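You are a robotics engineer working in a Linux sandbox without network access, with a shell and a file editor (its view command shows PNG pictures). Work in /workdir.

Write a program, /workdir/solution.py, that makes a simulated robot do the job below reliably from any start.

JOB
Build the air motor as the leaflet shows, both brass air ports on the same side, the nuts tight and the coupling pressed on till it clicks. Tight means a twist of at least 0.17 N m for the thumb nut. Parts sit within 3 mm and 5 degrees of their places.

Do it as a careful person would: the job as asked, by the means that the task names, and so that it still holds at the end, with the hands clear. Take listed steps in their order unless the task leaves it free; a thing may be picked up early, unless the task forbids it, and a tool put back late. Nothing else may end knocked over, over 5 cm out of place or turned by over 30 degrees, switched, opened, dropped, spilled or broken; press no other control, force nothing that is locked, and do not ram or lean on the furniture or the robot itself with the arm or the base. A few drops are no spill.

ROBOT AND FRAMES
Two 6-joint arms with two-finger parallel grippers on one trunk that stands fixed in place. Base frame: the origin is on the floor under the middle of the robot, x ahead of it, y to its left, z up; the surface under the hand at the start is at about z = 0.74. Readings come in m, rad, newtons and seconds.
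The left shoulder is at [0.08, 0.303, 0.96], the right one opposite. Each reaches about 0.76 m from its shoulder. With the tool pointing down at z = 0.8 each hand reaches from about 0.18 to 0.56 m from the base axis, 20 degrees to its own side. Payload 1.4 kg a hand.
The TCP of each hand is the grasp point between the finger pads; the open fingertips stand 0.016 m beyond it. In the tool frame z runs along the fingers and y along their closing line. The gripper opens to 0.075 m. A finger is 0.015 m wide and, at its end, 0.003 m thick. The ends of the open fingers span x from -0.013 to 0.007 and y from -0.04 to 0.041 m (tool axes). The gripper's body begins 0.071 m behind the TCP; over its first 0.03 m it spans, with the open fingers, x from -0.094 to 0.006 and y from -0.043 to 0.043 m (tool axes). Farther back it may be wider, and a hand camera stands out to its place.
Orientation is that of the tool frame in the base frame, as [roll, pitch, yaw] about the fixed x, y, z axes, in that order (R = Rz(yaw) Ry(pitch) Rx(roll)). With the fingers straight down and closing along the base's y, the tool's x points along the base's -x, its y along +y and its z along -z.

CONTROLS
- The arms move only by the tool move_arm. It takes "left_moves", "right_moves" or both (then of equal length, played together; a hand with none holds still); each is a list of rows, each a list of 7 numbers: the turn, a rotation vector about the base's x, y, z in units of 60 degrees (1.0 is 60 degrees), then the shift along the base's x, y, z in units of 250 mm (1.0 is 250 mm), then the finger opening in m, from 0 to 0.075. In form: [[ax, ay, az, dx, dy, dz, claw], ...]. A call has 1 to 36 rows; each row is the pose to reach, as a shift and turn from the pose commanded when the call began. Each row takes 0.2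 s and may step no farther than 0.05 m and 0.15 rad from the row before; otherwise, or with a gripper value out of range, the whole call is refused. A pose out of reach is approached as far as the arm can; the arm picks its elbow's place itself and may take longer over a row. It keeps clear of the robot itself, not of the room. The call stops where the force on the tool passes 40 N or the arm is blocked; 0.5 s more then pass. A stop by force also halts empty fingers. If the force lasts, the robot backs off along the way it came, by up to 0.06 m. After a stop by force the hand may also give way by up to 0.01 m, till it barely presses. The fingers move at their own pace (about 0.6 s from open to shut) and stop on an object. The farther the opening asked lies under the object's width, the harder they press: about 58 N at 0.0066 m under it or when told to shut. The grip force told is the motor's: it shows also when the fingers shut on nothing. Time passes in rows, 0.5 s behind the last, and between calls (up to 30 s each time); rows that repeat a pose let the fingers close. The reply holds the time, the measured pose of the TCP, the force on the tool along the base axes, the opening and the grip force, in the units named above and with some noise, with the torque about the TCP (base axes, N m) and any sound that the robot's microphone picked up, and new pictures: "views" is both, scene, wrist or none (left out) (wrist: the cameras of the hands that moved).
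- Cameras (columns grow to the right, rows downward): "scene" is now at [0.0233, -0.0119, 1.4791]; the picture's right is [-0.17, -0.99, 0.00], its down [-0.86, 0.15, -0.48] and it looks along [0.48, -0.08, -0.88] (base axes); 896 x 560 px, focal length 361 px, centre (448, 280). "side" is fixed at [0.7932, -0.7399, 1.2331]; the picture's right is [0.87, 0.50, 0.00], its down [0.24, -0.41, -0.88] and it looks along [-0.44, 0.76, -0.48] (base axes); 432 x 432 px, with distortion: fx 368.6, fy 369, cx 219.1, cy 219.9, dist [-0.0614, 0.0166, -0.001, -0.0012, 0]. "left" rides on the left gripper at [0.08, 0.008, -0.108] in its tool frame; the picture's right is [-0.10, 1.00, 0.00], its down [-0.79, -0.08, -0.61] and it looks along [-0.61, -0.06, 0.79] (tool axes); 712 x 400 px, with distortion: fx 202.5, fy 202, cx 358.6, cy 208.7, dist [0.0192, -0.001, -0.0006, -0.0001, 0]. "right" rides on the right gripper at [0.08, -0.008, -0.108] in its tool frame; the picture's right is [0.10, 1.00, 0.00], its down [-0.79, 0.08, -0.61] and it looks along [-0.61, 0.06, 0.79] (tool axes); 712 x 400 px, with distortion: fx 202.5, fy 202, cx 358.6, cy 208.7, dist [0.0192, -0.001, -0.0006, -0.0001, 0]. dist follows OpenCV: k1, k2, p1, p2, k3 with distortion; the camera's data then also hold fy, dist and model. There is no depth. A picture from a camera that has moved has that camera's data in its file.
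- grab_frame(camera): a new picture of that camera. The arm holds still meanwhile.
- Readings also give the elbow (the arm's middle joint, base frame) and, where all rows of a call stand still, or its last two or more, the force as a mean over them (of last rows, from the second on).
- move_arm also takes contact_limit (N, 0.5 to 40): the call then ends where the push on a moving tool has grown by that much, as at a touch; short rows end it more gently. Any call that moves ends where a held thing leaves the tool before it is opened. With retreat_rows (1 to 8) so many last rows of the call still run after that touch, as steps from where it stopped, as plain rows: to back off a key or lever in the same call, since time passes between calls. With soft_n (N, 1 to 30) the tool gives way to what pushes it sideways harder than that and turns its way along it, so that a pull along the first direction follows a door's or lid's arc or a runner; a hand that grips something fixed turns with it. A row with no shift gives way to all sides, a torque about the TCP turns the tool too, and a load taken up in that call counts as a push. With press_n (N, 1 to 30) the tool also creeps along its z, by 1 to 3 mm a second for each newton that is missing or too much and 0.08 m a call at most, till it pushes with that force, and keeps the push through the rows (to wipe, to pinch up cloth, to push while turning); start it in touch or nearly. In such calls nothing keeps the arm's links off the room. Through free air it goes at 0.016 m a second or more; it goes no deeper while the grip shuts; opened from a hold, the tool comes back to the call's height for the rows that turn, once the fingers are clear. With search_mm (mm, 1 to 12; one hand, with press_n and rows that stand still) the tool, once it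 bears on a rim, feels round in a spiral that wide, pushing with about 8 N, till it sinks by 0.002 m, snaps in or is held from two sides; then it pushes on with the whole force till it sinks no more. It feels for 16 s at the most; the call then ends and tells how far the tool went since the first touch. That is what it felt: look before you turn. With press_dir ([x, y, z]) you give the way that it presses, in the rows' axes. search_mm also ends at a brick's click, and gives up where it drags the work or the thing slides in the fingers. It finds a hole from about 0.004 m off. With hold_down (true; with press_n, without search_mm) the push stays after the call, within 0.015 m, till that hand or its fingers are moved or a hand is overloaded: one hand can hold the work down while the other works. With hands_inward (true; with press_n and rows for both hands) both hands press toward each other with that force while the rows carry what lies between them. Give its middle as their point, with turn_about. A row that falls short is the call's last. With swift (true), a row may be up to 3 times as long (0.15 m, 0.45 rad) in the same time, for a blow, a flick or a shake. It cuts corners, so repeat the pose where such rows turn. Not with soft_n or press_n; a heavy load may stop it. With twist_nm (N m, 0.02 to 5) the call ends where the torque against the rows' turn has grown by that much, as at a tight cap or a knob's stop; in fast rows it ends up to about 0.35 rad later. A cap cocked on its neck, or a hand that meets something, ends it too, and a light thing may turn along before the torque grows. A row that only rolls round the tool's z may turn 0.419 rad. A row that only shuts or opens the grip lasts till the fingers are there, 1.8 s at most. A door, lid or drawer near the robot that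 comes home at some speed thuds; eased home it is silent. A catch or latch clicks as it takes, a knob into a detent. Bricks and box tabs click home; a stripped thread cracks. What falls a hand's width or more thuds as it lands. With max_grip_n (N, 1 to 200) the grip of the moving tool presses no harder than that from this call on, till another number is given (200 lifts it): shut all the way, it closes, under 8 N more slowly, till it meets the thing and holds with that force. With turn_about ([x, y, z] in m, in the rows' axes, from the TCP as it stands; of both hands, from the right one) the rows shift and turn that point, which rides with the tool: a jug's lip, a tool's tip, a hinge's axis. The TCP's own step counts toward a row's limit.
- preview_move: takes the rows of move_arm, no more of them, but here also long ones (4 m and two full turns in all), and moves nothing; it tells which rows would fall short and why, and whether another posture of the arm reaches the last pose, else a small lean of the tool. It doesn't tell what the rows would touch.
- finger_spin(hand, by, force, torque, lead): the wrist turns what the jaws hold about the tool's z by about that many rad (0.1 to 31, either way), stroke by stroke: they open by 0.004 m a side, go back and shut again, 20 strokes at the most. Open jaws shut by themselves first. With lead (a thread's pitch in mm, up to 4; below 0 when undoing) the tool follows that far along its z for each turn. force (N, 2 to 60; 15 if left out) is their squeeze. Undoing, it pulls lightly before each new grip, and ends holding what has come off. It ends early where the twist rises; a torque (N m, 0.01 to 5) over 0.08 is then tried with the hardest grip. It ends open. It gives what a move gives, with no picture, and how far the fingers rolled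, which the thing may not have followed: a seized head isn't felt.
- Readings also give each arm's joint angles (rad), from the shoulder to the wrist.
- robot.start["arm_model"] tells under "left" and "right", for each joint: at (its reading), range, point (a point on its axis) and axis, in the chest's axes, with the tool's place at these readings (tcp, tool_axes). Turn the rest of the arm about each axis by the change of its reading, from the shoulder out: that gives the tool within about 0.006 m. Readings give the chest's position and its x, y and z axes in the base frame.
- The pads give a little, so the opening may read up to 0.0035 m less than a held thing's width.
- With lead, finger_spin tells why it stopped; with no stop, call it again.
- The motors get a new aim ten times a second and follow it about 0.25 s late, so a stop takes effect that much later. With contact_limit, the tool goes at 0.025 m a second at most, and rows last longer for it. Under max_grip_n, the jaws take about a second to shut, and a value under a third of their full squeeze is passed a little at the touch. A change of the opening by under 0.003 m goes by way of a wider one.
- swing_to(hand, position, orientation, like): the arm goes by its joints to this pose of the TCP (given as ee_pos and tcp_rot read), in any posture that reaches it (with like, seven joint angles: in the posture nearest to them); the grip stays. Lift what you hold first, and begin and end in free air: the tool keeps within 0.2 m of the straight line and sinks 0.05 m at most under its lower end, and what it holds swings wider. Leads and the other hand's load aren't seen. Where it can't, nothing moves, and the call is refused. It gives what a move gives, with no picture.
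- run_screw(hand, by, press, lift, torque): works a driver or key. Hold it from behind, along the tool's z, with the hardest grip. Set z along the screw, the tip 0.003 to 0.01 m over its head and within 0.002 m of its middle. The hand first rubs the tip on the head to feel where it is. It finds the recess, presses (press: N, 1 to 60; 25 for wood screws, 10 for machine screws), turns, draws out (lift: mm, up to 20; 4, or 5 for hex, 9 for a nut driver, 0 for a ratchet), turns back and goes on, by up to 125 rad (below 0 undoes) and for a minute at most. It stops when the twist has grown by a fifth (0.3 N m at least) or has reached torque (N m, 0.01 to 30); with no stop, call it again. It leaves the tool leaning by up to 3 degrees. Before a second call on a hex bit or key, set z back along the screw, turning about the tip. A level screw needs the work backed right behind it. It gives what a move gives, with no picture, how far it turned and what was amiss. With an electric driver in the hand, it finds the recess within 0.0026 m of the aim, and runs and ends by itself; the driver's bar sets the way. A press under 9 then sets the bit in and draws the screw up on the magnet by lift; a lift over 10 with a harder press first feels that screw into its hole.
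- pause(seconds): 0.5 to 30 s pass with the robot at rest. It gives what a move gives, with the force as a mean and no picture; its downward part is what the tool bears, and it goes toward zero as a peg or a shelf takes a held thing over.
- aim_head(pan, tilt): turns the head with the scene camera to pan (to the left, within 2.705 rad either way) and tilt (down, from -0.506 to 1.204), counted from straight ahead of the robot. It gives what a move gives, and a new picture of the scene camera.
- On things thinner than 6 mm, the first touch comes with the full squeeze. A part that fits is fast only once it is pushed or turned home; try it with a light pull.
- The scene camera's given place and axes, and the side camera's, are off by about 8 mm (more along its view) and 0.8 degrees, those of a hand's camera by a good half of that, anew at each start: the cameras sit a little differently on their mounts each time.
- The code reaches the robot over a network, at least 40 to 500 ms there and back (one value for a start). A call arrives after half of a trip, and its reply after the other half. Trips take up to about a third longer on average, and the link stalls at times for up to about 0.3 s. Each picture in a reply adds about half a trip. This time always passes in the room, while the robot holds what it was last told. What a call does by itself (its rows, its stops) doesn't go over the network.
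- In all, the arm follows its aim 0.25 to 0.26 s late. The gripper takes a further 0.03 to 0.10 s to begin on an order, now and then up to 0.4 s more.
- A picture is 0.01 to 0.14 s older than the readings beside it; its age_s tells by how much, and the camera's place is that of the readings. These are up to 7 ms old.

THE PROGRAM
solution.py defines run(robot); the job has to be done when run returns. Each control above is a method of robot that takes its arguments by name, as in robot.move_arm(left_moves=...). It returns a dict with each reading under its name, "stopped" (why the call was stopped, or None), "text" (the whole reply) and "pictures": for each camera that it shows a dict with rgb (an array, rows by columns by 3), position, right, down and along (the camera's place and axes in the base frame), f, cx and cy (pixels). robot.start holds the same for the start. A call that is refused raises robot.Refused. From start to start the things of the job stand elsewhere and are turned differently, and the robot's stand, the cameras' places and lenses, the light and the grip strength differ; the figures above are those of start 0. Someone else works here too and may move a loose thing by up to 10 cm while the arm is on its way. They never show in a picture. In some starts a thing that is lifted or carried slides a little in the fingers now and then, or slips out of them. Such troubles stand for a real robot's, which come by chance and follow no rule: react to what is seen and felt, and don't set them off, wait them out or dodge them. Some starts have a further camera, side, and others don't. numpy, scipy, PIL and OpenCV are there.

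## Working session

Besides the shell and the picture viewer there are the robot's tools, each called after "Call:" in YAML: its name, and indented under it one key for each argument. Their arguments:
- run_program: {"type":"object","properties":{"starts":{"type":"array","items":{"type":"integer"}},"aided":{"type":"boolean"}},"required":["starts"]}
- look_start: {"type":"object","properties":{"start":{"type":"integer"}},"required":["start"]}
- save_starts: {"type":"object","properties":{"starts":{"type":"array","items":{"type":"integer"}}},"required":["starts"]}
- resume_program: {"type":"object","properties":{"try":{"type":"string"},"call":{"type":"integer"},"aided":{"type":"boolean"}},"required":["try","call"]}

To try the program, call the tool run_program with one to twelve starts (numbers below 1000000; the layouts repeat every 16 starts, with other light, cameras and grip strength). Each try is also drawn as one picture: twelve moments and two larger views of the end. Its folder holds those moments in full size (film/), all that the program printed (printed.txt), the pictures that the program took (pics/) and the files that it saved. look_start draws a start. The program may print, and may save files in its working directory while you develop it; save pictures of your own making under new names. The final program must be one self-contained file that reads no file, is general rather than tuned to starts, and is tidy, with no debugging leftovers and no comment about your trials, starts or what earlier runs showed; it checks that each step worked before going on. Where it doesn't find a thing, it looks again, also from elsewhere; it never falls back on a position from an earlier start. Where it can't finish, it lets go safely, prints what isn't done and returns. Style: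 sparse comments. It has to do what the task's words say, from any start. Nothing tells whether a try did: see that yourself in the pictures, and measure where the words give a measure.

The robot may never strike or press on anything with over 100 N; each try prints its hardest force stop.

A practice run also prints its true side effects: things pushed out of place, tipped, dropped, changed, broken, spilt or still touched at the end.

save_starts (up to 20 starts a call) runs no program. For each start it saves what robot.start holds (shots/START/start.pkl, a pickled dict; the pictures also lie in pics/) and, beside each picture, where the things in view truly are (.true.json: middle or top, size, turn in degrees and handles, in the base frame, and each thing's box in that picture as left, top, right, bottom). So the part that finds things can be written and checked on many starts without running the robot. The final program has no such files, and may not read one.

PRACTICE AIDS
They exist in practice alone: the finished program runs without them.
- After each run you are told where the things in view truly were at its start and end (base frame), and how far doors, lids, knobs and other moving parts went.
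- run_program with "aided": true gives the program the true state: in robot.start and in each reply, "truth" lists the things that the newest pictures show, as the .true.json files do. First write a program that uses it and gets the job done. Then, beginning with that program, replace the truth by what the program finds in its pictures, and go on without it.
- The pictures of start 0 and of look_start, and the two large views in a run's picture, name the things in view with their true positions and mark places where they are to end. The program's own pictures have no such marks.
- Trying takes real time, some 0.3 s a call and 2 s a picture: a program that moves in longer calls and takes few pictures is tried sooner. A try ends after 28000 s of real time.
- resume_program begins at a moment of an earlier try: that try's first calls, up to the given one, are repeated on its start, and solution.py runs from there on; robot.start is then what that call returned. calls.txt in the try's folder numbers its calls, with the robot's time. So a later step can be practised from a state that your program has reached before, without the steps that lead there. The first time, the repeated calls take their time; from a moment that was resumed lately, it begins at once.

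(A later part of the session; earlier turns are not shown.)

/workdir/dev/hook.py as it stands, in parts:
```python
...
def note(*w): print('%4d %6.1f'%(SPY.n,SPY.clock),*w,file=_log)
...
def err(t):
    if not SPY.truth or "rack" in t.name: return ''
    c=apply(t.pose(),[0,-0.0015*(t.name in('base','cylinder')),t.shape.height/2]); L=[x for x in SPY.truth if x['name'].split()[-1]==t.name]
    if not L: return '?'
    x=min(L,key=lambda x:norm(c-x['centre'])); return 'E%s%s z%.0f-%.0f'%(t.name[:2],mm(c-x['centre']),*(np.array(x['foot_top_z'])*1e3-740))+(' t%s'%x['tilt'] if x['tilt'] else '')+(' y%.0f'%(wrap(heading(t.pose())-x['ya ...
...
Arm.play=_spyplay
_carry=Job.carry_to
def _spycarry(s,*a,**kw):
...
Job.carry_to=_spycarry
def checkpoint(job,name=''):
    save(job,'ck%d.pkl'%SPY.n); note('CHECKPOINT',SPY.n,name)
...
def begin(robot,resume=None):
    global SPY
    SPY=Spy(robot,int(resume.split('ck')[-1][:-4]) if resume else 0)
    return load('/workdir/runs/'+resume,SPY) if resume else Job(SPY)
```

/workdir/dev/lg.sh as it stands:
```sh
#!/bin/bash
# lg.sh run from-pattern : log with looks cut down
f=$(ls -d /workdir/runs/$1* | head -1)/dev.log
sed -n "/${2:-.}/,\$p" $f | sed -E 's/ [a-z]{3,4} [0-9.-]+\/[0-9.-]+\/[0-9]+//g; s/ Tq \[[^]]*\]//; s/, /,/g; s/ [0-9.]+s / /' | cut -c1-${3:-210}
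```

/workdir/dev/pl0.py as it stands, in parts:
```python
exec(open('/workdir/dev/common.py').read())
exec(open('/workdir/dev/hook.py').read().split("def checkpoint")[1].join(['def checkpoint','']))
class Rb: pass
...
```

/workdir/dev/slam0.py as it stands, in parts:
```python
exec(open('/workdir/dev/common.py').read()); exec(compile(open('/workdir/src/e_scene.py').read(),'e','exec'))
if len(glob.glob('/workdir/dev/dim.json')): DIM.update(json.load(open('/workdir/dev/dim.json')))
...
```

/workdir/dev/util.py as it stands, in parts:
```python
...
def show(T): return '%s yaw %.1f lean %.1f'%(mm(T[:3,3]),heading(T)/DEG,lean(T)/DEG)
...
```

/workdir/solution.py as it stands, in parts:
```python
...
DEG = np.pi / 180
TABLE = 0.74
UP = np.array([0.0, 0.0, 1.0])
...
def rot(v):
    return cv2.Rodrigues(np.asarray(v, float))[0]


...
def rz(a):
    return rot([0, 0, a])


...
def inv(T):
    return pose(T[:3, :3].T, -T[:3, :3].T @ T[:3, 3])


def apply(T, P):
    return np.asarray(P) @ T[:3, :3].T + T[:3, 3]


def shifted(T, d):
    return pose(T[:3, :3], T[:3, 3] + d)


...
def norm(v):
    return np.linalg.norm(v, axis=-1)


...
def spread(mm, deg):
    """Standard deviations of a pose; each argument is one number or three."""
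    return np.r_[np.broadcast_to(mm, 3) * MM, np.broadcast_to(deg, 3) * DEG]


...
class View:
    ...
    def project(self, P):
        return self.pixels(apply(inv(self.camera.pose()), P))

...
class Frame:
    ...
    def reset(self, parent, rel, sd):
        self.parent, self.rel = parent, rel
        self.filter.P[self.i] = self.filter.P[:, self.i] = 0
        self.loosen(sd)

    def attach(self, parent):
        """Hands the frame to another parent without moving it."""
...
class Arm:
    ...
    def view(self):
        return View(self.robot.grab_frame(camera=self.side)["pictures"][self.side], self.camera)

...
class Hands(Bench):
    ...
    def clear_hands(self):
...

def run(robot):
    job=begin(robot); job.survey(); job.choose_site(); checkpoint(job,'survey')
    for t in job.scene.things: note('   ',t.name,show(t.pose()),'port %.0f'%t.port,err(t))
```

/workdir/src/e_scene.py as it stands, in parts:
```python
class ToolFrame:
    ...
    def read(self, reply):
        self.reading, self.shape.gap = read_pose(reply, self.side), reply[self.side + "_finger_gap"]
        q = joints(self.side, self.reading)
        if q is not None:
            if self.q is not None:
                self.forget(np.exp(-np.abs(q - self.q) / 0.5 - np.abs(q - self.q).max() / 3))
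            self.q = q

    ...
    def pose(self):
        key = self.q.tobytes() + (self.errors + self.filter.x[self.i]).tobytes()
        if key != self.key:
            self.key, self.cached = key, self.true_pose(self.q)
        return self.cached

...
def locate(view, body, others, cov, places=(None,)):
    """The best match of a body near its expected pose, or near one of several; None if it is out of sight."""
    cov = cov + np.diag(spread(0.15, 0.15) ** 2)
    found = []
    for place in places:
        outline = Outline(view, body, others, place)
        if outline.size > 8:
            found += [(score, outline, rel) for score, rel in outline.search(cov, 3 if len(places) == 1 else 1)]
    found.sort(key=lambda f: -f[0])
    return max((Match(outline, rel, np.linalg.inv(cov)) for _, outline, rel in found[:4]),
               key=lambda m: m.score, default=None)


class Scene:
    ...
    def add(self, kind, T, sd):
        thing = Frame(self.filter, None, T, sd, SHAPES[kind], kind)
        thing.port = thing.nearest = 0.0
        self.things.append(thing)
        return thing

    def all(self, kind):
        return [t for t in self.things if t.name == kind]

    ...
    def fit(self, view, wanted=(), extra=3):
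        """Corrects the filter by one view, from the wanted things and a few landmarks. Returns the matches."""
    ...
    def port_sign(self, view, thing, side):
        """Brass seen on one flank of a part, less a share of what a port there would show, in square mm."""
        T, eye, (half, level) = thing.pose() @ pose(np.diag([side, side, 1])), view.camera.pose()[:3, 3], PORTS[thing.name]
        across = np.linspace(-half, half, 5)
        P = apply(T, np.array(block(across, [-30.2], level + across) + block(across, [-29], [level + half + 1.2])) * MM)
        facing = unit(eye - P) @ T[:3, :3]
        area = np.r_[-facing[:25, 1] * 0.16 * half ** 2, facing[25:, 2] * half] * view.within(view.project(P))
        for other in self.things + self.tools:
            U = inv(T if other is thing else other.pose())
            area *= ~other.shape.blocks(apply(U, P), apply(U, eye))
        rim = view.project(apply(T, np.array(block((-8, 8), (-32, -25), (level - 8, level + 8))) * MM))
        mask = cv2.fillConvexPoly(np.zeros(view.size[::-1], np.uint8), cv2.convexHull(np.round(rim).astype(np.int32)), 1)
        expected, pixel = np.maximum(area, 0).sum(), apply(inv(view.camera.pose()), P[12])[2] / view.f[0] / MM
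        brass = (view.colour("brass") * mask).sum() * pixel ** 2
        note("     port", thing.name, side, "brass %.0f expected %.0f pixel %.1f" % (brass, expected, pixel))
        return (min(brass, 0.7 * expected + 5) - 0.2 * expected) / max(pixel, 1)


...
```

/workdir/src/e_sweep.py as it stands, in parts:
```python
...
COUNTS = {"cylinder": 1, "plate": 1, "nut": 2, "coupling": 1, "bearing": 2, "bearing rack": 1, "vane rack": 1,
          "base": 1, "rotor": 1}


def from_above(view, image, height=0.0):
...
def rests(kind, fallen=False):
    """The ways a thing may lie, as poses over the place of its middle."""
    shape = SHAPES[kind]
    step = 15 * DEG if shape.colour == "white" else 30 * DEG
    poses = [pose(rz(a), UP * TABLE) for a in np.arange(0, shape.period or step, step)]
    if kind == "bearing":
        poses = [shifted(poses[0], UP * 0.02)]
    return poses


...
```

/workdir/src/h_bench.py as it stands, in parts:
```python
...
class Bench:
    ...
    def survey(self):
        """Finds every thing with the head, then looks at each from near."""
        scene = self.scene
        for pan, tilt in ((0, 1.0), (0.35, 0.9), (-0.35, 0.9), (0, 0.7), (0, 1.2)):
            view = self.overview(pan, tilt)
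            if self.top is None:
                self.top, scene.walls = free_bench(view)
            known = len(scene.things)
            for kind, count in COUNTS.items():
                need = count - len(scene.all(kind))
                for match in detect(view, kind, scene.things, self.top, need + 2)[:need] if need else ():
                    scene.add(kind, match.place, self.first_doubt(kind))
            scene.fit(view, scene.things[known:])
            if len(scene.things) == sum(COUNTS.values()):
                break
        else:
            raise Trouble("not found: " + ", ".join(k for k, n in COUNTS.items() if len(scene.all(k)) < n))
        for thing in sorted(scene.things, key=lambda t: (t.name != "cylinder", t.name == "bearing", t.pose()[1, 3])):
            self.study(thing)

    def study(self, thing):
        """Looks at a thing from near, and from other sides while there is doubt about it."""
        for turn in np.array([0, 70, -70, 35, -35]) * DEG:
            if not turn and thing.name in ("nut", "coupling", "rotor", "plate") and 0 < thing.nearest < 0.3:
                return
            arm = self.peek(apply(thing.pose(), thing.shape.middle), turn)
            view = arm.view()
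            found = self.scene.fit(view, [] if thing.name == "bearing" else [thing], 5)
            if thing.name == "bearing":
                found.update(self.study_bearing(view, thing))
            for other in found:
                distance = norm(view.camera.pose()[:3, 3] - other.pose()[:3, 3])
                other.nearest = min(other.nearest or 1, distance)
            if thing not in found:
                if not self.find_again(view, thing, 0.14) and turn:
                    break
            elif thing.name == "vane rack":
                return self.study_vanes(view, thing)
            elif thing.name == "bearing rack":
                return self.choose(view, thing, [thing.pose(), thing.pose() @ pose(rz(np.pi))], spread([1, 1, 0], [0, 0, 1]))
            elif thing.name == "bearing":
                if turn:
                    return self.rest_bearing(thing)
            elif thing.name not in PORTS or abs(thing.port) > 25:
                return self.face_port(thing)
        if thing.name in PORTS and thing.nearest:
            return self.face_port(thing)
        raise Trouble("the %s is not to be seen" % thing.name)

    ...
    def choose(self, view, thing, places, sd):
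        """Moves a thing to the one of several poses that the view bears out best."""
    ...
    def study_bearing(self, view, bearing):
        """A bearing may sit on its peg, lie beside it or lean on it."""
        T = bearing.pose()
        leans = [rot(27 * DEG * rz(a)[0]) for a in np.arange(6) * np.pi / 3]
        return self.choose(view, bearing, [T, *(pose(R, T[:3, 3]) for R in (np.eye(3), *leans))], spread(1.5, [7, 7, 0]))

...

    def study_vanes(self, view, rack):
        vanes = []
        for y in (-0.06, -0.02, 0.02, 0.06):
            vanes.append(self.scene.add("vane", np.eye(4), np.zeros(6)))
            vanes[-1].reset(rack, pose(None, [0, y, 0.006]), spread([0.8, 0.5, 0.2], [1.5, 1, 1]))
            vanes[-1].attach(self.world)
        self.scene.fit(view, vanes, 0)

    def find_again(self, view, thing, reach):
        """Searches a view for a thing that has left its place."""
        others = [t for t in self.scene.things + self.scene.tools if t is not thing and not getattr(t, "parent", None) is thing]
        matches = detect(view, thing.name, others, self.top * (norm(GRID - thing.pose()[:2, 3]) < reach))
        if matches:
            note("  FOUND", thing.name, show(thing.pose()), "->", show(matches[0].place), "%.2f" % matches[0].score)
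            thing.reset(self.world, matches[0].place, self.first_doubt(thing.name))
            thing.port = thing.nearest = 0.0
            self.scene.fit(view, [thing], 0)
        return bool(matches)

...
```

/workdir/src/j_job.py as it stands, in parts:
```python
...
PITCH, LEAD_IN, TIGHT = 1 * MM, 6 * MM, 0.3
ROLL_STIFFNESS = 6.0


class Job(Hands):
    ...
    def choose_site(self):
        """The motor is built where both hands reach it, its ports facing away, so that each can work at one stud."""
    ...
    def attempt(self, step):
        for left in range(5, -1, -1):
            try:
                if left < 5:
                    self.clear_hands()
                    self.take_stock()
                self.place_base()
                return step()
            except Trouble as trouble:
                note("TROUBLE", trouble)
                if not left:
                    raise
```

View /workdir/w/a.png

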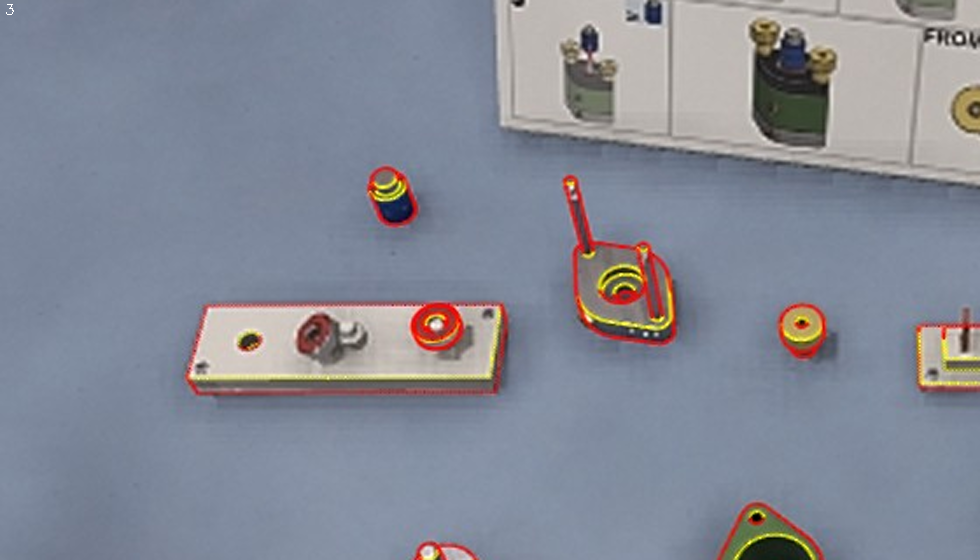

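```bash
cd /workdir && python3 - <<'E'
import re
def sub(f,a,b,n=1):
    s=open(f).read(); assert s.count(a)>=1,(f,a); open(f,'w').write(s.replace(a,b) if n==0 else s.replace(a,b,n))
sub('src/e_scene.py','''    found.sort(key=lambda f: -f[0])
    return max(''','''    taken = [apply(inv(view.camera.pose()), t.pose()[:3, 3]) for t in others if t is not body and t.name == body.name]
    found = sorted((f for f in found if all(norm(f[2][:3, 3] - p) > body.shape.radius for p in taken)), key=lambda f: -f[0])
    return max(''')
sub('src/e_scene.py','''        expected, pixel = np.max''','''        for other in self.all("nut") + self.all("vane"):
            rim = np.clip(view.project(apply(other.pose(), other.shape.corners)), -2000, 2000).round().astype(np.int32)
            cv2.polylines(cv2.fillConvexPoly(mask, cv2.convexHull(rim), 0), [cv2.convexHull(rim)], True, 0, 5)
        expected, pixel = np.max''')
sub('src/e_scene.py','''        note("     port", thing.name, side, "brass %.0f expected %.0f pixel %.1f" % (brass, expected, pixel))\n''','')
sub('src/e_sweep.py','''        poses = [shifted(poses[0], UP * 0.02)]''','''        poses = [pose(R, UP * (TABLE + 0.02)) for R in LEANS]''')
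sub('src/e_sweep.py','''          "base": 1, "rotor": 1}
''','''          "base": 1, "rotor": 1}
LEANS = [np.eye(3), *(rot(27 * DEG * rz(a)[0]) for a in np.arange(6) * np.pi / 3)]
''')
sub('src/h_bench.py','''        leans = [rot(27 * DEG * rz(a)[0]) for a in np.arange(6) * np.pi / 3]
        return self.choose(view, bearing, [T, *(pose(R, T[:3, 3]) for R in (np.eye(3), *leans))], spread(1.5, [7, 7, 0]))''','''        return self.choose(view, bearing, [T, *(pose(R, T[:3, 3]) for R in LEANS)], spread(1.5, [7, 7, 0]))''')
sub('src/h_bench.py','''        for thing in sorted(scene.things, key=lambda t: (t.name != "cylinder", t.name == "bearing", t.pose()[1, 3])):
            self.study(thing)''','''        for y in (-0.06, -0.02, 0.02, 0.06):
            vane = scene.add("vane", np.eye(4), np.zeros(6))
            vane.reset(scene.all("vane rack")[0], pose(None, [0, y, 0.006]), spread([0.8, 0.5, 0.2], [1.5, 1, 1]))
            vane.attach(self.world)
        for thing in sorted(scene.things[:-4], key=lambda t: (t.name != "cylinder", t.name == "bearing", t.pose()[1, 3])):
            self.study(thing)''')
sub('src/h_bench.py','''                return self.study_vanes(view, thing)''','''                return self.scene.fit(view, self.scene.all("vane"), 0)''')
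s=open('src/h_bench.py').read()
a=s.index('    def study_vanes'); b=s.index('    def find_again')
open('src/h_bench.py','w').write(s[:a]+s[b:])
open('src/k_run.py','w').write('''def run(robot):
    job = Job(robot)
    steps, done = list(job.steps()), 0
    try:
        job.survey()
        job.choose_site()
        for _, step in steps:
            job.attempt(step)
            done += 1
    except (Trouble, robot.Refused) as trouble:
        print("Stopped: %s. Not done: %s." % (trouble, ", ".join(name for name, _ in steps[done:])))
    try:
        job.clear_hands()
    except (Trouble, robot.Refused) as trouble:
        print("The hands are not clear: %s." % trouble)
    if done == len(steps):
        print("The air motor is built.")
''')
E
cat > dev/full.py <<'E'
import traceback
def run(robot):
    start=int(os.getcwd().split('start')[-1]) if 'start' in os.getcwd() else -1
    job=begin(robot,RESUME)
    try:
        if not RESUME:
            job.done=0; job.survey(); job.choose_site(); checkpoint(job,'survey')
            for t in job.scene.things: note('   ',t.name,show(t.pose()),'port %.0f'%t.port,err(t))
        for name,step in list(job.steps())[job.done:UPTO]:
            note('STEP',name)
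            job.attempt(step); job.done+=1; checkpoint(job,'after '+name)
        job.clear_hands(); note('DONE'); print('DONE')
    except Exception as e:
        note('FAILED',traceback.format_exc()); print('FAILED at',job.done,repr(e))
E
cat > dev/mk.sh <<'E'
#!/bin/bash
# usage: mk.sh experiment.py [resume] [upto] [tries]
cd /workdir; for f in src/[a-j]*.py dev/util.py dev/hook.py "$1"; do cat $f; echo; echo; done > solution.py
echo "RESUME='${2}' or None; UPTO=${3:-None}; TRIES=${4:-3}" >> solution.py
python3 -m py_compile solution.py && echo built
E
python3 - <<'E'
s=open('/workdir/dev/hook.py').read()
a=s.index('_carry=Job.carry_to'); b=s.index('def checkpoint')
s=s[:a]+s[b:]
open('/workdir/dev/hook.py','w').write(s)
s=open('/workdir/src/j_job.py').read()
s=s.replace('''        for left in range(5, -1, -1):
            try:
                if left < 5:''','''        for number in range(TRIES):
            try:
                if number:''').replace('''                if not left:
                    raise''','''                if number == TRIES - 1:
                    raise''').replace('ROLL_STIFFNESS = 6.0\n','ROLL_STIFFNESS = 6.0\nTRIES = 5\n')
open('/workdir/src/j_job.py','w').write(s)
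E
dev/mk.sh dev/full.py "" None 2
```

```text
built
```

Call:
run_program:
  starts: [0,1,10,12]
  aided: true

```text
start 0: the program ran to its end; ended at 33 s after 8 calls; force stops 0; side effects: none; picture: runs/031_start0/film.png
truly, at the start (base frame, m): motor base middle [0.398, -0.231, 0.781], turned 7.0 degrees; motor cylinder middle [0.491, -0.011, 0.76], turned -147.0 degrees; slotted rotor middle [0.643, 0.226, 0.779], turned -76.0 degrees; end plate middle [0.235, -0.333, 0.747], turned 13.0 degrees; ball bearing middle [0.525, 0.145, 0.77], turned -90.0 degrees; ball bearing middle [0.525, 0.095, 0.77], turned -90.0 degrees; fibre vane middle [0.52, -0.2, 0.765], turned 0.0 degrees; fibre vane middle [0.52, -0.24, 0.765], turned 0.0 degrees; fibre vane middle [0.52, -0.28, 0.765], turned 0.0 degrees; fibre vane middle [0.52, -0.32, 0.765], turned 0.0 degrees; thumb nut middle [0.624, -0.144, 0.753], turned -10.0 degrees; thumb nut middle [0.628, -0.325, 0.753], turned -129.0 degrees; drive coupling middle [0.392, -0.086, 0.756], turned 109.0 degrees
truly, at the end (base frame, m): motor base middle [0.398, -0.231, 0.781], turned 7.0 degrees; motor cylinder middle [0.491, -0.011, 0.76], turned -147.0 degrees; slotted rotor middle [0.643, 0.226, 0.779], turned -76.0 degrees; end plate middle [0.235, -0.333, 0.747], turned 13.0 degrees; ball bearing middle [0.525, 0.145, 0.77], turned -90.0 degrees; ball bearing middle [0.525, 0.095, 0.77], turned -90.0 degrees; fibre vane middle [0.52, -0.2, 0.765], turned 0.0 degrees; fibre vane middle [0.52, -0.24, 0.765], turned 0.0 degrees; fibre vane middle [0.52, -0.28, 0.765], turned 0.0 degrees; fibre vane middle [0.52, -0.32, 0.765], turned 0.0 degrees; thumb nut middle [0.624, -0.144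, 0.753], turned -10.0 degrees; thumb nut middle [0.628, -0.325, 0.753], turned -129.0 degrees; drive coupling middle [0.392, -0.086, 0.756], turned 109.0 degrees; leaflet middle [0.788, -0.035, 0.873], turned -98.0 degrees
FAILED at 0 Trouble('no free way for the left arm')

start 1: the program ran to its end; ended at 1389 s after 680 calls; force stops 0; side effects: vm cylinder is still touched; vm lid is still touched; picture: runs/031_start1/film.png
truly, at the start (base frame, m): motor base middle [0.563, 0.148, 0.781], turned -137.0 degrees; motor cylinder middle [0.368, 0.055, 0.76], turned -166.0 degrees; slotted rotor middle [0.362, 0.214, 0.779], turned 114.0 degrees; end plate middle [0.439, -0.362, 0.747], turned 23.0 degrees; ball bearing middle [0.522, 0.313, 0.765], turned -82.0 degrees; ball bearing middle [0.525, 0.245, 0.77], turned -90.0 degrees; fibre vane middle [0.52, -0.05, 0.765], turned 0.0 degrees; fibre vane middle [0.52, -0.09, 0.765], turned 0.0 degrees; fibre vane middle [0.52, -0.13, 0.765], turned 0.0 degrees; fibre vane middle [0.52, -0.17, 0.765], turned 0.0 degrees; thumb nut middle [0.53, 0.041, 0.753], turned -114.0 degrees; thumb nut middle [0.41, -0.084, 0.753], turned -117.0 degrees; drive coupling middle [0.631, 0.292, 0.756], turned 84.0 degrees
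truly, at the end (base frame, m): motor base middle [0.324, -0.037, 0.781], turned 83.0 degrees; motor cylinder middle [0.324, -0.037, 0.776], turned 83.0 degrees; slotted rotor middle [0.323, -0.037, 0.786], turned 172.0 degrees; end plate middle [0.323, -0.037, 0.803], turned 83.0 degrees; ball bearing middle [0.323, -0.037, 0.806], turned 136.0 degrees; ball bearing middle [0.323, -0.037, 0.752], turned 139.0 degrees; fibre vane middle [0.321, -0.052, 0.775], turned 79.0 degrees; fibre vane middle [0.31, -0.035, 0.775], turned -10.0 degrees; fibre vane middle [0.325, -0.024, 0.775], turned -100.0 degrees; fibre vane middle [0.335, -0.039, 0.775], turned 171.0 degrees; thumb nut middle [0.327, -0.005, 0.823], turned 45.0 degrees; thumb nut middle [0.318, -0.069, 0.823], turned 60.0 degrees; drive coupling middle [0.631, 0.292, 0.756], turned 84.0 degrees; leaflet middle [0.756, 0.014, 0.873], turned -99.0 degrees
FAILED at 16 Trouble('the right hand did not get to its place')

start 10: the program ran to its end; ended at 271 s after 148 calls; force stops 0; side effects: none; picture: runs/031_start10/film.png
truly, at the start (base frame, m): motor base middle [0.415, 0.008, 0.781], turned -118.0 degrees; motor cylinder middle [0.325, 0.196, 0.76], turned -126.0 degrees; slotted rotor middle [0.487, 0.294, 0.779], turned -174.0 degrees; end plate middle [0.461, 0.124, 0.747], turned -92.0 degrees; ball bearing middle [0.354, 0.389, 0.76], turned -40.0 degrees; ball bearing middle [0.41, 0.332, 0.77], turned -45.0 degrees; fibre vane middle [0.615, 0.12, 0.765], turned 45.0 degrees; fibre vane middle [0.643, 0.092, 0.765], turned 45.0 degrees; fibre vane middle [0.672, 0.063, 0.765], turned 45.0 degrees; fibre vane middle [0.7, 0.035, 0.765], turned 45.0 degrees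; thumb nut middle [0.561, -0.199, 0.753], turned -33.0 degrees; thumb nut middle [0.634, 0.186, 0.753], turned -35.0 degrees; drive coupling middle [0.42, 0.217, 0.756], turned 22.0 degrees; leaflet middle [0.633, 0.397, 0.873], turned -44.0 degrees
truly, at the end (base frame, m): motor base middle [0.34, -0.004, 0.781], turned 91.0 degrees; motor cylinder middle [0.341, -0.004, 0.776], turned 91.0 degrees; slotted rotor middle [0.339, -0.004, 0.786], turned -179.0 degrees; end plate middle [0.461, 0.124, 0.747], turned -92.0 degrees; ball bearing middle [0.354, 0.389, 0.76], turned -40.0 degrees; ball bearing middle [0.339, -0.004, 0.752], turned -135.0 degrees; fibre vane middle [0.615, 0.12, 0.765], turned 45.0 degrees; fibre vane middle [0.643, 0.092, 0.765], turned 45.0 degrees; fibre vane middle [0.672, 0.063, 0.765], turned 45.0 degrees; fibre vane middle [0.7, 0.035, 0.765], turned 45.0 degrees; thumb nut middle [0.561, -0.199, 0.753], turned -33.0 degrees; thumb nut middle [0.634, 0.186, 0.753], turned -35.0 degrees; drive coupling middle [0.42, 0.217, 0.756], turned 22.0 degrees; leaflet middle [0.633, 0.397, 0.873], turned -44.0 degrees
FAILED at 4 Trouble('no hand can bring the vane to its place')

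start 12: the program ran to its end; ended at 1580 s after 721 calls; force stops 0; side effects: vm cylinder is still touched; vm lid is still touched; picture: runs/031_start12/film.png
truly, at the start (base frame, m): motor base middle [0.499, 0.009, 0.781], turned -44.0 degrees; motor cylinder middle [0.289, 0.104, 0.76], turned 127.0 degrees; slotted rotor middle [0.39, 0.257, 0.779], turned -169.0 degrees; end plate middle [0.421, -0.207, 0.747], turned -56.0 degrees; ball bearing middle [0.525, 0.195, 0.77], turned -90.0 degrees; ball bearing middle [0.525, 0.146, 0.77], turned -91.0 degrees; fibre vane middle [0.52, -0.15, 0.765], turned 0.0 degrees; fibre vane middle [0.52, -0.19, 0.765], turned 0.0 degrees; fibre vane middle [0.52, -0.23, 0.765], turned 0.0 degrees; fibre vane middle [0.52, -0.27, 0.765], turned 0.0 degrees; thumb nut middle [0.587, -0.023, 0.753], turned 18.0 degrees; thumb nut middle [0.584, -0.184, 0.753], turned -39.0 degrees; drive coupling middle [0.397, 0.091, 0.756], turned 20.0 degrees
truly, at the end (base frame, m): motor base middle [0.334, -0.006, 0.781], turned 87.0 degrees; motor cylinder middle [0.334, -0.006, 0.776], turned 87.0 degrees; slotted rotor middle [0.332, -0.005, 0.786], turned -90.0 degrees; end plate middle [0.332, -0.005, 0.803], turned 87.0 degrees; ball bearing middle [0.332, -0.005, 0.806], turned -135.0 degrees; ball bearing middle [0.332, -0.005, 0.752], turned 98.0 degrees; fibre vane middle [0.332, -0.019, 0.775], turned 87.0 degrees; fibre vane middle [0.319, -0.005, 0.775], turned -2.0 degrees; fibre vane middle [0.332, 0.007, 0.775], turned -92.0 degrees; fibre vane middle [0.345, -0.005, 0.775], turned 178.0 degrees; thumb nut middle [0.331, -0.038, 0.823], turned 143.0 degrees; thumb nut middle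 [0.334, 0.026, 0.824], turned 171.0 degrees; drive coupling middle [0.397, 0.091, 0.756], turned 20.0 degrees; leaflet middle [0.768, 0.068, 0.873], turned -81.0 degrees
FAILED at 16 Trouble('the right hand did not get to its place')
```

```bash
cd /workdir; for s in 0 1 10 12; do echo "== $s"; grep -E "STEP|TROUBLE|FAILED|RELAY|FOUND|MOVED|DONE|Error" runs/031_start$s/dev.log | cut -c1-150; done
```

```text
== 0
   5   21.2   FOUND cylinder [494.7, -8.1, 739.9] yaw -148.0 lean 0.1 -> [498.0, -11.4, 739.2] yaw 38.7 lean 1.0 0.88
   8   32.9 FAILED Traceback (most recent call last):
== 1
  32   96.9 STEP placing the base
  55  133.0 STEP the lower bearing
  87  183.1 STEP the cylinder
 119  236.6 STEP the rotor
 149  284.1 STEP vane 1
 177  328.4 STEP vane 2
 230  420.3 STEP vane 3
 275  498.4 STEP vane 4
 328  589.9 STEP turning the vanes in
 344  619.4 STEP turning the vanes in
 359  644.1 STEP the end plate
 399  709.8 STEP the upper bearing
 438  774.4 STEP starting nut 1
 465  818.6 STEP starting nut 2
 492  861.7 STEP running down nut 1
 570 1095.1 STEP running down nut 2
 647 1330.4 STEP tightening nut 1
 660 1351.6 TROUBLE the right hand did not get to its place
 680 1389.0 TROUBLE the right hand did not get to its place
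 680 1389.0 FAILED Traceback (most recent call last):
== 10
  26   70.4 STEP placing the base
  49  108.4 STEP the lower bearing
  81  157.4 STEP the cylinder
 113  211.7 STEP the rotor
 143  260.9 STEP vane 1
 143  260.9 TROUBLE no hand can bring the vane to its place
 148  271.1 TROUBLE no hand can bring the vane to its place
 148  271.1 FAILED Traceback (most recent call last):
== 12
  26   77.6 STEP placing the base
  52  123.4 STEP the lower bearing
  71  161.1   MOVED bearing [-0.7, -1.3, 0.8, -4.0, 2.4, -0.0] 0.74 > 0.67
  94  215.4 TROUBLE the bearing does not go in
 140  291.0 STEP the cylinder
 180  384.3 STEP the rotor
 222  467.0 STEP vane 1
 251  519.1 STEP vane 2
 295  597.8 STEP vane 3
 341  686.7 STEP vane 4
 385  763.8 STEP turning the vanes in
 401  795.8 STEP turning the vanes in
 416  823.7 STEP the end plate
 447  881.1 STEP the upper bearing
 481  940.0 STEP starting nut 1
 508  987.4 STEP starting nut 2
 534 1029.0 STEP running down nut 1
 611 1269.0 STEP running down nut 2
 651 1390.0   MOVED base [14.5, -3.4, -0.2, 0.0, -0.1, 0.2] 0.69 > 0.49
 688 1515.5 STEP tightening nut 1
 701 1539.1 TROUBLE the right hand did not get to its place
 721 1579.9 TROUBLE the right hand did not get to its place
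 721 1579.9 FAILED Traceback (most recent call last):
```

```bash
cd /workdir && ls -l --time-style=full-iso runs/031_start1/o*.jpg | awk '{print $7,$9}' | sed 's/\.[0-9]* runs.*\// /' | awk 'NR%6==0' | paste - - - - - - ; ls runs/031_start1/o*.jpg | wc -l; ls -l --time-style=full-iso runs/031_start1*/printed.txt; head -20 runs/031_start1/calls.txt | cut -c1-200; nproc; free -m; ps aux --sort=-%cpu | head -5 | cut -c1-200
```

```text
19:20:09 o0013.jpg	19:20:46 o0028.jpg	19:21:13 o0044.jpg	19:21:48 o0064.jpg	19:22:33 o0092.jpg	19:23:30 o0121.jpg
19:24:15 o0149.jpg	19:24:45 o0168.jpg	19:25:39 o0196.jpg	19:26:25 o0221.jpg	19:27:20 o0249.jpg	19:28:09 o0275.jpg
19:28:57 o0297.jpg	19:30:07 o0328.jpg	19:31:09 o0349.jpg	19:32:08 o0372.jpg	19:34:05 o0405.jpg	19:35:42 o0438.jpg
19:36:30 o0457.jpg	19:37:28 o0480.jpg	19:38:32 o0505.jpg	19:43:27 o0547.jpg	19:46:37 o0582.jpg	19:54:27 o0624.jpg
19:59:47 o0667.jpg					
153
-rw-r--r-- 1 agent agent 64 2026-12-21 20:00:55.184757242 +0000 runs/031_start1/printed.txt
-rw-r--r-- 1 agent agent 63 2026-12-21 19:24:10.204651723 +0000 runs/031_start10/printed.txt
-rw-r--r-- 1 agent agent 64 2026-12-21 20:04:38.260767917 +0000 runs/031_start12/printed.txt
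1 3.8 s move_arm
2 7.0 s move_arm
3 8.2 s aim_head
4 22.9 s move_arm
5 23.0 s grab_frame
6 28.3 s move_arm
7 28.4 s grab_frame
8 34.5 s move_arm
9 34.5 s grab_frame
10 38.6 s move_arm
11 38.7 s grab_frame
12 42.8 s move_arm
13 42.9 s grab_frame
14 47.6 s move_arm
15 51.5 s move_arm
16 51.5 s grab_frame
17 57.0 s move_arm
18 57.1 s grab_frame
19 62.1 s move_arm
20 67.8 s move_arm
2
               total        used        free      shared  buff/cache   available
Mem:            3987         358        3355          13         497        3628
Swap:              0           0           0
USER       PID %CPU %MEM    VSZ   RSS TTY      STAT START   TIME COMMAND
agent     5819 50.0  0.1   7112  4204 ?        R    20:07   0:00 ps aux --sort=-%cpu
agent     5805  7.6  0.0   5840  3016 ?        S    20:07   0:00 bash /dev/fd/3
root         1  0.6  0.3  68148 13632 ?        S<Ll 16:18   1:31 /process_api --firecracker-init --addr 0.0.0.0:2024 --max-ws-buffer-size 32768 --block-local-connections --log-vsock-port 5002 --contro
```

```bash
cd /workdir && cat runs/031_start0/dev.log | cut -c1-220; dev/lg.sh 031_start1 "STEP tightening" 200 | head -60
```

```text
   3    5.8   look h 3.8s plat* 0.92/0.87/0 cyli* 0.97/0.75/0 bear* 0.88/0.55/0 base* 0.84/0.66/0 bear* 0.80/0.60/0 coup* 0.93/0.47/0 nut* 0.93/0.64/0 nut* 0.91/0.63/0 roto* 0.84/0.38/0 vane* 0.83/0.32/0 bear* 0.91/0.59/
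   5   21.2   look l 2.9s base 0.90/0.42/4 coup 0.89/0.20/0 nut 0.89/0.70/1 nut 0.83/0.58/1 MISS cylinder | dcyl [-3.7, -21.1, -18.7, -5.0, -1.5, -1.1] Ecy[3.0, 4.2, -0.1] z0-40 y-1
   5   21.2   FOUND cylinder [494.7, -8.1, 739.9] yaw -148.0 lean 0.1 -> [498.0, -11.4, 739.2] yaw 38.7 lean 1.0 0.88
   5   21.2   look l 0.5s cyli* 0.59/0.89/1  | dcyl [0.1, 3.1, -0.0, -0.0, 0.0, -5.9] Ecy[6.1, 0.6, -0.8] z0-40 y180
   8   32.9   look r 1.5s cyli* 0.70/0.88/2 bear 0.89/0.44/1 coup 0.83/0.35/12 bear 0.85/0.32/1 roto 0.83/0.27/5 bear 0.84/0.41/2  | dcyl [-5.0, -3.3, -8.1, -1.1, 0.9, 2.6] Ecy[2.6, -0.6, -0.8] z0-40 y180
   8   32.9   FLIP cylinder -34.67283522681659
   8   32.9 FAILED Traceback (most recent call last):
  File "solution.py", line 2169, in run
    job.done=0; job.survey(); job.choose_site(); checkpoint(job,'survey')
                ~~~~~~~~~~^^
  File "solution.py", line 1415, in survey
    self.study(thing)
    ~~~~~~~~~~^^^^^^^
  File "solution.py", line 1422, in study
    arm = self.peek(apply(thing.pose(), thing.shape.middle), turn)
  File "solution.py", line 1380, in peek
    arm.travel(T, 0.06)
    ~~~~~~~~~~^^^^^^^^^
  File "solution.py", line 1239, in travel
    raise Trouble("no free way for the %s arm" % self.side)
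<run_path>.Trouble: no free way for the left arm

 647 1330.4 STEP tightening nut 1
 647 1330.4 HOLD [320.5,-34.0,800.2] yaw 92.7 lean 135.0
 649 1334.9   look l nut* 0.85/0.90/1 plat* 0.79/0.53/1 cyli* 0.67/0.52/1 nut* 0.83/0.62/1 base* 0.58/-0.01/0 MISS rotor | dbas [-0.9,-1.1,1.0,-0.1,0.1,-0.1] Eba[-0.5,-2.5,0.1] z0-82 y-0 Ecy[-1.3,-2.8
 652 1339.1   look l plat* 0.75/0.61/0 nut* 0.84/0.91/1 cyli* 0.68/0.71/2 base* 0.63/-0.01/1 nut* 0.83/0.54/0 MISS rotor | dbas [-0.4,0.1,0.3,-0.0,0.0,0.0] Eba[-0.5,-2.6,0.1] z0-82 y-0 Ecy[-1.3,-2.8,0
 654 1342.8   at grip [0.4,-0.0,0.0]
 656 1343.8   look l plat* 0.72/0.70/1 cyli* 0.63/0.75/3 nut* 0.67/0.87/1 base* 0.57/-0.01/2 nut* 0.82/0.50/0 MISS rotor | dbas [-0.3,0.2,0.3,0.0,0.0,0.0] Eba[-0.5,-2.6,0.1] z0-82 y-0 Ecy[-1.3,-2.9,0.
 657 1346.8   closed base 0.0537
 659 1350.9   <move_arm> ['right hand out of reach,approached as far as the arm can: row 10 (row 10: the arm would meet the other arm; short by 0.036 m and 0.052 rad)']
 660 1351.6   <move_arm> ['right hand out of reach,approached as far as the arm can: row 1 (row 1: the arm would meet the other arm; short by 0.021 m and 0.035 rad)']
 660 1351.6 TROUBLE the right hand did not get to its place
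 667 1365.7   look h coup* 0.91/0.52/0 base* 0.91/0.00/0  | dcou [0.0,0.0,-0.1,-0.0,0.0,-0.0] Eco[1.1,-2.5,0.0] z0-32 Eba[-0.5,-2.6,0.1] z0-82 y-1
 667 1365.7 HOLD [320.8,-33.9,800.2] yaw 92.5 lean 135.0
 669 1371.4   look l nut* 0.83/0.90/0 plat* 0.82/0.54/0 cyli* 0.66/0.52/2 nut* 0.79/0.61/0 base* 0.66/-0.01/1 MISS rotor | dbas [-0.3,-0.4,0.7,-0.1,0.0,0.1] Eba[-0.5,-2.6,0.1] z0-82 y-0 Ecy[-0.3,-2.9,
 672 1375.9   look l plat* 0.79/0.60/0 nut* 0.85/0.93/1 cyli* 0.68/0.70/1 base* 0.63/-0.01/1 MISS rotor nut | dbas [-0.0,-0.5,0.4,-0.1,0.0,0.1] Eba[-0.5,-2.7,0.1] z0-82 y-0 Ecy[-0.3,-2.9,0.3] z16-56 y
 674 1380.0   at grip [0.3,-0.3,0.3]
 676 1381.0   look l plat* 0.75/0.69/2 cyli* 0.69/0.75/2 nut* 0.68/0.91/1 base* 0.61/-0.01/1 nut* 0.89/0.51/0 MISS rotor | dbas [-0.5,0.6,0.0,0.0,-0.0,-0.1] Eba[-0.5,-2.7,0.1] z0-82 y-0 Ecy[-0.3,-2.9,
 677 1384.2   closed base 0.0539
 679 1388.2   <move_arm> ['right hand out of reach,approached as far as the arm can: row 10 (row 10: the arm would meet the other arm; short by 0.04 m and 0.07 rad)']
 680 1389.0   <move_arm> ['right hand out of reach,approached as far as the arm can: row 1 (row 1: the arm would meet the other arm; short by 0.022 m and 0.035 rad)']
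 680 1389.0 TROUBLE the right hand did not get to its place
 680 1389.0 FAILED Traceback (most recent call last):
  File "solution.py",line 2173,in run
    job.attempt(step); job.done+=1; checkpoint(job,'after '+name)
    ~~~~~~~~~~~^^^^^^
  File "solution.py",line 2062,in attempt
    return step()
  File "solution.py",line 2052,in <lambda>
    yield "%s nut %d" % (name,number + 1),lambda f=step,s=stud: f(s)
                                                                   ~^^^
  File "solution.py",line 1995,in tighten
    self.reach_nut(arm,nut,across + 40 * DEG,False)
    ~~~~~~~~~~~~~~^^^^^^^^^^^^^^^^^^^^^^^^^^^^^^^^^^^^
  File "solution.py",line 1960,in reach_nut
    self.come_to(Plan(0,arm,nut,GRIPS["nut"][0],inv(nut.pose()) @ self.on_nut(nut,yaw),None),alone)
    ~~~~~~~~~~~~^^^^^^^^^^^^^^^^^^^^^^^^^^^^^^^^^^^^^^^^^^^^^^^^^^^^^^^^^^^^^^^^^^^^^^^^^^^^^^^^^^^^^^^^^^
  File "solution.py",line 1520,in come_to
    arm.travel(arm.raised(goal(),max(top + 0.02,arm.outline(goal())[:,2].min() + 0.045))[-1],grip.wide)
    ~~~~~~~~~~^^^^^^^^^^^^^^^^^^^^^^^^^^^^^^^^^^^^^^^^^^^^^^^^^^^^^^^^^^^^^^^^^^^^^^^^^^^^^^^^^^^^^^^^^^^^^
  File "solution.py",line 1245,in travel
    raise Trouble("the %s hand did not get to its place" % self.side)
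<run_path>.Trouble: the right hand did not get to its place
```

```bash
cd /workdir && grep -l preview dev/t*.py; cat dev/t17.py; cut -c1-250 runs/027*/dev.log | head -70
```

```text
dev/t16.py
dev/t9.py
_tr=trunk_room
def trunk_room(side,T): return _tr(side,T)+0.003
def run(robot):
    job=begin(robot,'025_start12/ck528.pkl'); sc=job.scene; base=job.base; self=job
    arm=job.plan.arm; job.built.append(job.plan.thing); self.back_off(arm,0.03)
    cp=sc.all('coupling')[0]; seat=Seat(base,[0,0,71],13.7,0,(0,10))
    plan=self.carry_to(cp,seat); arm=plan.arm
    self.line_up(plan,seat,seat.entry)
    for h in (10,6,3,0):
        if not self.lower(plan,seat,h*MM,radii=(0.002,)): break
    arm.look(cp,*job.built)
    for p in range(4,36,4):
        h=self.height(cp,seat)
        arm.sink(self.over(plan,seat,h),push=p,step=0.01); note('push',p,mm((inv(seat.pose()@plan.turn)@cp.pose())[:3,3]),state(arm))
    for p in (20,10,0): arm.sink(self.over(plan,seat,self.height(cp,seat)),push=p,hold=0)
    arm.look(cp,*job.built)
    self.release(arm,plan.grip.narrow); self.back_off(arm,0.03); self.seat(cp,seat,plan.turn,spread(0.2,0.3)); self.inspect(arm,cp,seat)
   0    0.0 0 -90 | 45 90 0.785 [0.5 0.9] left hand would fall short: row 2 (row 2: the arm would meet the other arm; short by 0.023 m and 0.0 rad; another posture of the arm reaches the last pose) right hand would fall short: row 2 (row 2: the arm w
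   0    0.0 0 -90 | 55 90 0.785 [0.5  0.74] left hand would fall short: row 2 (row 2: the arm would meet the other arm; short by 0.016 m and 0.0 rad; another posture of the arm reaches the last pose) right hand would fall short: row 2 (row 2: the arm
   0    0.0 0 -90 | 55 60 0.785 [0.5  0.58] left hand would fall short: row 2 (row 2: the arm would meet the other arm; short by 0.004 m and 0.0 rad; another posture of the arm reaches the last pose)
   0    0.0 0 -90 | 55 30 0.785 [0.5  0.57] left hand would fall short: row 2 (row 2: the arm would meet the other arm; short by 0.012 m and 0.0 rad; another posture of the arm reaches the last pose) right hand would fall short: row 2 (row 2: the arm
   0    0.0 0 -90 | 55 0 0.785 [0.5  0.78] every row is in reach
   0    0.0 0 -90 | 65 90 0.84 [0.5  0.59] every row is in reach
   0    0.0 0 -90 | 0 90 0.84 [0.5 0.5] left hand would fall short: row 2 (row 2: the arm would meet the other arm; short by 0.099 m and 0.0 rad; another posture of the arm reaches the last pose) right hand would fall short: row 2 (row 2: the arm wou
   0    0.0 0 -90 | 0 0 0.84 [0.5  0.49] left hand would fall short: row 2 (row 2: the arm would meet the other arm; short by 0.056 m and 0.0 rad; another posture of the arm reaches the last pose) right hand would fall short: row 2 (row 2: the arm wo
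   0    0.0 0 -45 | 45 90 0.785 [0.46 0.9 ] every row is in reach
   0    0.0 0 -45 | 55 90 0.785 [0.46 0.74] every row is in reach
   0    0.0 0 -45 | 55 60 0.785 [0.46 0.58] every row is in reach
   0    0.0 0 -45 | 55 30 0.785 [0.46 0.57] every row is in reach
   0    0.0 0 -45 | 55 0 0.785 [0.46 0.78] every row is in reach
   0    0.0 0 -45 | 65 90 0.84 [0.46 0.59] every row is in reach
   0    0.0 0 -45 | 0 90 0.84 [0.46 0.5 ] left hand would fall short: row 2 (row 2: the arm would meet the other arm; short by 0.077 m and 0.0 rad; another posture of the arm reaches the last pose) right hand would fall short: row 2 (row 2: the arm w
   0    0.0 0 -45 | 0 0 0.84 [0.46 0.49] left hand would fall short: row 2 (row 2: the arm would meet the other arm; short by 0.069 m and 0.0 rad; another posture of the arm reaches the last pose) right hand would fall short: row 2 (row 2: the arm wo
   0    0.0 0 0 | 45 90 0.785 [0.49 0.9 ] every row is in reach
   0    0.0 0 0 | 55 90 0.785 [0.49 0.74] every row is in reach
   0    0.0 0 0 | 55 60 0.785 [0.49 0.58] every row is in reach
   0    0.0 0 0 | 55 30 0.785 [0.49 0.57] every row is in reach
   0    0.0 0 0 | 55 0 0.785 [0.49 0.78] left hand would fall short: row 2 (row 2: the arm would meet the other arm; short by 0.026 m and 0.0 rad; another posture of the arm reaches the last pose) right hand would fall short: row 2 (row 2: the arm wo
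   0    0.0 0 0 | 65 90 0.84 [0.49 0.59] every row is in reach
   0    0.0 0 0 | 0 90 0.84 [0.49 0.5 ] left hand would fall short: row 2 (row 2: the arm would meet the other arm; short by 0.056 m and 0.0 rad; another posture of the arm reaches the last pose) right hand would fall short: row 2 (row 2: the arm wou
   0    0.0 0 0 | 0 0 0.84 [0.49 0.49] left hand would fall short: row 2 (row 2: the arm would meet the other arm; short by 0.058 m and 0.0 rad; another posture of the arm reaches the last pose) right hand would fall short: row 2 (row 2: the arm woul
   0    0.0 0 45 | 45 90 0.785 [0.57 0.9 ] every row is in reach
   0    0.0 0 45 | 55 90 0.785 [0.57 0.74] every row is in reach
   0    0.0 0 45 | 55 60 0.785 [0.57 0.58] every row is in reach
   0    0.0 0 45 | 55 30 0.785 [0.57 0.57] left hand would fall short: row 2 (row 2: the arm would meet the other arm; short by 0.012 m and 0.0 rad; another posture of the arm reaches the last pose) right hand would fall short: row 2 (row 2: the arm 
   0    0.0 0 45 | 55 0 0.785 [0.57 0.78] left hand would fall short: row 2 (row 2: the arm would meet the other arm; short by 0.058 m and 0.0 rad; another posture of the arm reaches the last pose) right hand would fall short: row 2 (row 2: the arm w
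   0    0.0 0 45 | 65 90 0.84 [0.57 0.59] every row is in reach
   0    0.0 0 45 | 0 90 0.84 [0.57 0.5 ] every row is in reach
   0    0.0 0 45 | 0 0 0.84 [0.57 0.49] left hand would fall short: row 2 (row 2: the arm would meet the other arm; short by 0.034 m and 0.0 rad; another posture of the arm reaches the last pose) right hand would fall short: row 2 (row 2: the arm wou
   0    0.0 0 -135 | 45 90 0.785 [0.56 0.9 ] left hand would fall short: row 2 (row 2: the arm would meet the other arm; short by 0.011 m and 0.0 rad; another posture of the arm reaches the last pose) right hand would fall short: row 2 (row 2: the ar
   0    0.0 0 -135 | 55 90 0.785 [0.56 0.74] left hand would fall short: row 2 (row 2: the arm would meet the other arm; short by 0.004 m and 0.0 rad; another posture of the arm reaches the last pose)
   0    0.0 0 -135 | 55 60 0.785 [0.56 0.58] left hand would fall short: row 2 (row 2: the arm would meet the other arm; short by 0.004 m and 0.0 rad; another posture of the arm reaches the last pose)
   0    0.0 0 -135 | 55 30 0.785 [0.56 0.57] left hand would fall short: row 2 (row 2: the arm would meet the other arm; short by 0.018 m and 0.0 rad; another posture of the arm reaches the last pose) right hand would fall short: row 2 (row 2: the ar
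   0    0.0 0 -135 | 55 0 0.785 [0.56 0.78] left hand would fall short: row 2 (row 2: the arm would meet the other arm; short by 0.054 m and 0.0 rad; another posture of the arm reaches the last pose) right hand would fall short: row 2 (row 2: the arm
   0    0.0 0 -135 | 65 90 0.84 [0.56 0.59] every row is in reach
   0    0.0 0 -135 | 0 90 0.84 [0.56 0.5 ] left hand would fall short: row 2 (row 2: the arm would meet the other arm; short by 0.078 m and 0.0 rad; another posture of the arm reaches the last pose) right hand would fall short: row 2 (row 2: the arm 
   0    0.0 0 -135 | 0 0 0.84 [0.56 0.49] every row is in reach
   0    0.0 25 -90 | 45 90 0.785 [0.96 0.9 ] every row is in reach
   0    0.0 25 -90 | 55 90 0.785 [0.96 0.74] every row is in reach
   0    0.0 25 -90 | 55 60 0.785 [0.96 0.58] every row is in reach
   0    0.0 25 -90 | 55 30 0.785 [0.96 0.57] left hand would fall short: row 2 (row 2: the arm would meet the other arm; short by 0.008 m and 0.0 rad; another posture of the arm reaches the last pose)
   0    0.0 25 -90 | 55 0 0.785 [0.96 0.78] left hand would fall short: row 2 (row 2: the arm would meet the other arm; short by 0.034 m and 0.0 rad; another posture of the arm reaches the last pose) right hand would fall short: row 2 (row 2: the arm
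   0    0.0 25 -90 | 65 90 0.84 [0.96 0.59] every row is in reach
   0    0.0 25 -90 | 0 90 0.84 [0.96 0.5 ] left hand would fall short: row 2 (row 2: the arm would meet the other arm; short by 0.055 m and 0.0 rad; another posture of the arm reaches the last pose) right hand would fall short: row 2 (row 2: the arm 
   0    0.0 25 -90 | 0 0 0.84 [0.96 0.49] left hand would fall short: row 2 (row 2: the arm would meet the other arm; short by 0.023 m and 0.0 rad; another posture of the arm reaches the last pose) right hand would fall short: row 2 (row 2: the arm w
   0    0.0 25 -45 | 45 90 0.785 [1.15 0.9 ] every row is in reach
   0    0.0 25 -45 | 55 90 0.785 [1.15 0.74] every row is in reach
   0    0.0 25 -45 | 55 60 0.785 [1.15 0.58] every row is in reach
   0    0.0 25 -45 | 55 30 0.785 [1.15 0.57] every row is in reach
   0    0.0 25 -45 | 55 0 0.785 [1.15 0.78] every row is in reach
   0    0.0 25 -45 | 65 90 0.84 [1.15 0.59] every row is in reach
   0    0.0 25 -45 | 0 90 0.84 [1.15 0.5 ] left hand would fall short: row 2 (row 2: the arm would meet the other arm; short by 0.055 m and 0.0 rad; another posture of the arm reaches the last pose) right hand would fall short: row 2 (row 2: the arm 
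   0    0.0 25 -45 | 0 0 0.84 [1.15 0.49] left hand would fall short: row 2 (row 2: the arm would meet the other arm; short by 0.023 m and 0.0 rad; another posture of the arm reaches the last pose) right hand would fall short: row 2 (row 2: the arm w
   0    0.0 45 -90 | 45 90 0.785 [0.9 0.9] every row is in reach
   0    0.0 45 -90 | 55 90 0.785 [0.9  0.74] every row is in reach
   0    0.0 45 -90 | 55 60 0.785 [0.9  0.58] every row is in reach
   0    0.0 45 -90 | 55 30 0.785 [0.9  0.57] every row is in reach
   0    0.0 45 -90 | 55 0 0.785 [0.9  0.78] left hand would fall short: row 2 (row 2: the arm would meet the other arm; short by 0.023 m and 0.0 rad; another posture of the arm reaches the last pose) right hand would fall short: row 2 (row 2: the arm
   0    0.0 45 -90 | 65 90 0.84 [0.9  0.59] every row is in reach
   0    0.0 45 -90 | 0 90 0.84 [0.9 0.5] left hand would fall short: row 2 (row 2: the arm would meet the other arm; short by 0.023 m and 0.0 rad; another posture of the arm reaches the last pose) right hand would fall short: row 2 (row 2: the arm wo
   0    0.0 45 -90 | 0 0 0.84 [0.9  0.49] every row is in reach
   0    0.0 45 -60 | 45 90 0.785 [0.78 0.9 ] every row is in reach
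   0    0.0 45 -60 | 55 90 0.785 [0.78 0.74] every row is in reach
   0    0.0 45 -60 | 55 60 0.785 [0.78 0.58] every row is in reach
   0    0.0 45 -60 | 55 30 0.785 [0.78 0.57] every row is in reach
   0    0.0 45 -60 | 55 0 0.785 [0.78 0.78] every row is in reach
   0    0.0 45 -60 | 65 90 0.84 [0.78 0.59] every row is in reach
```

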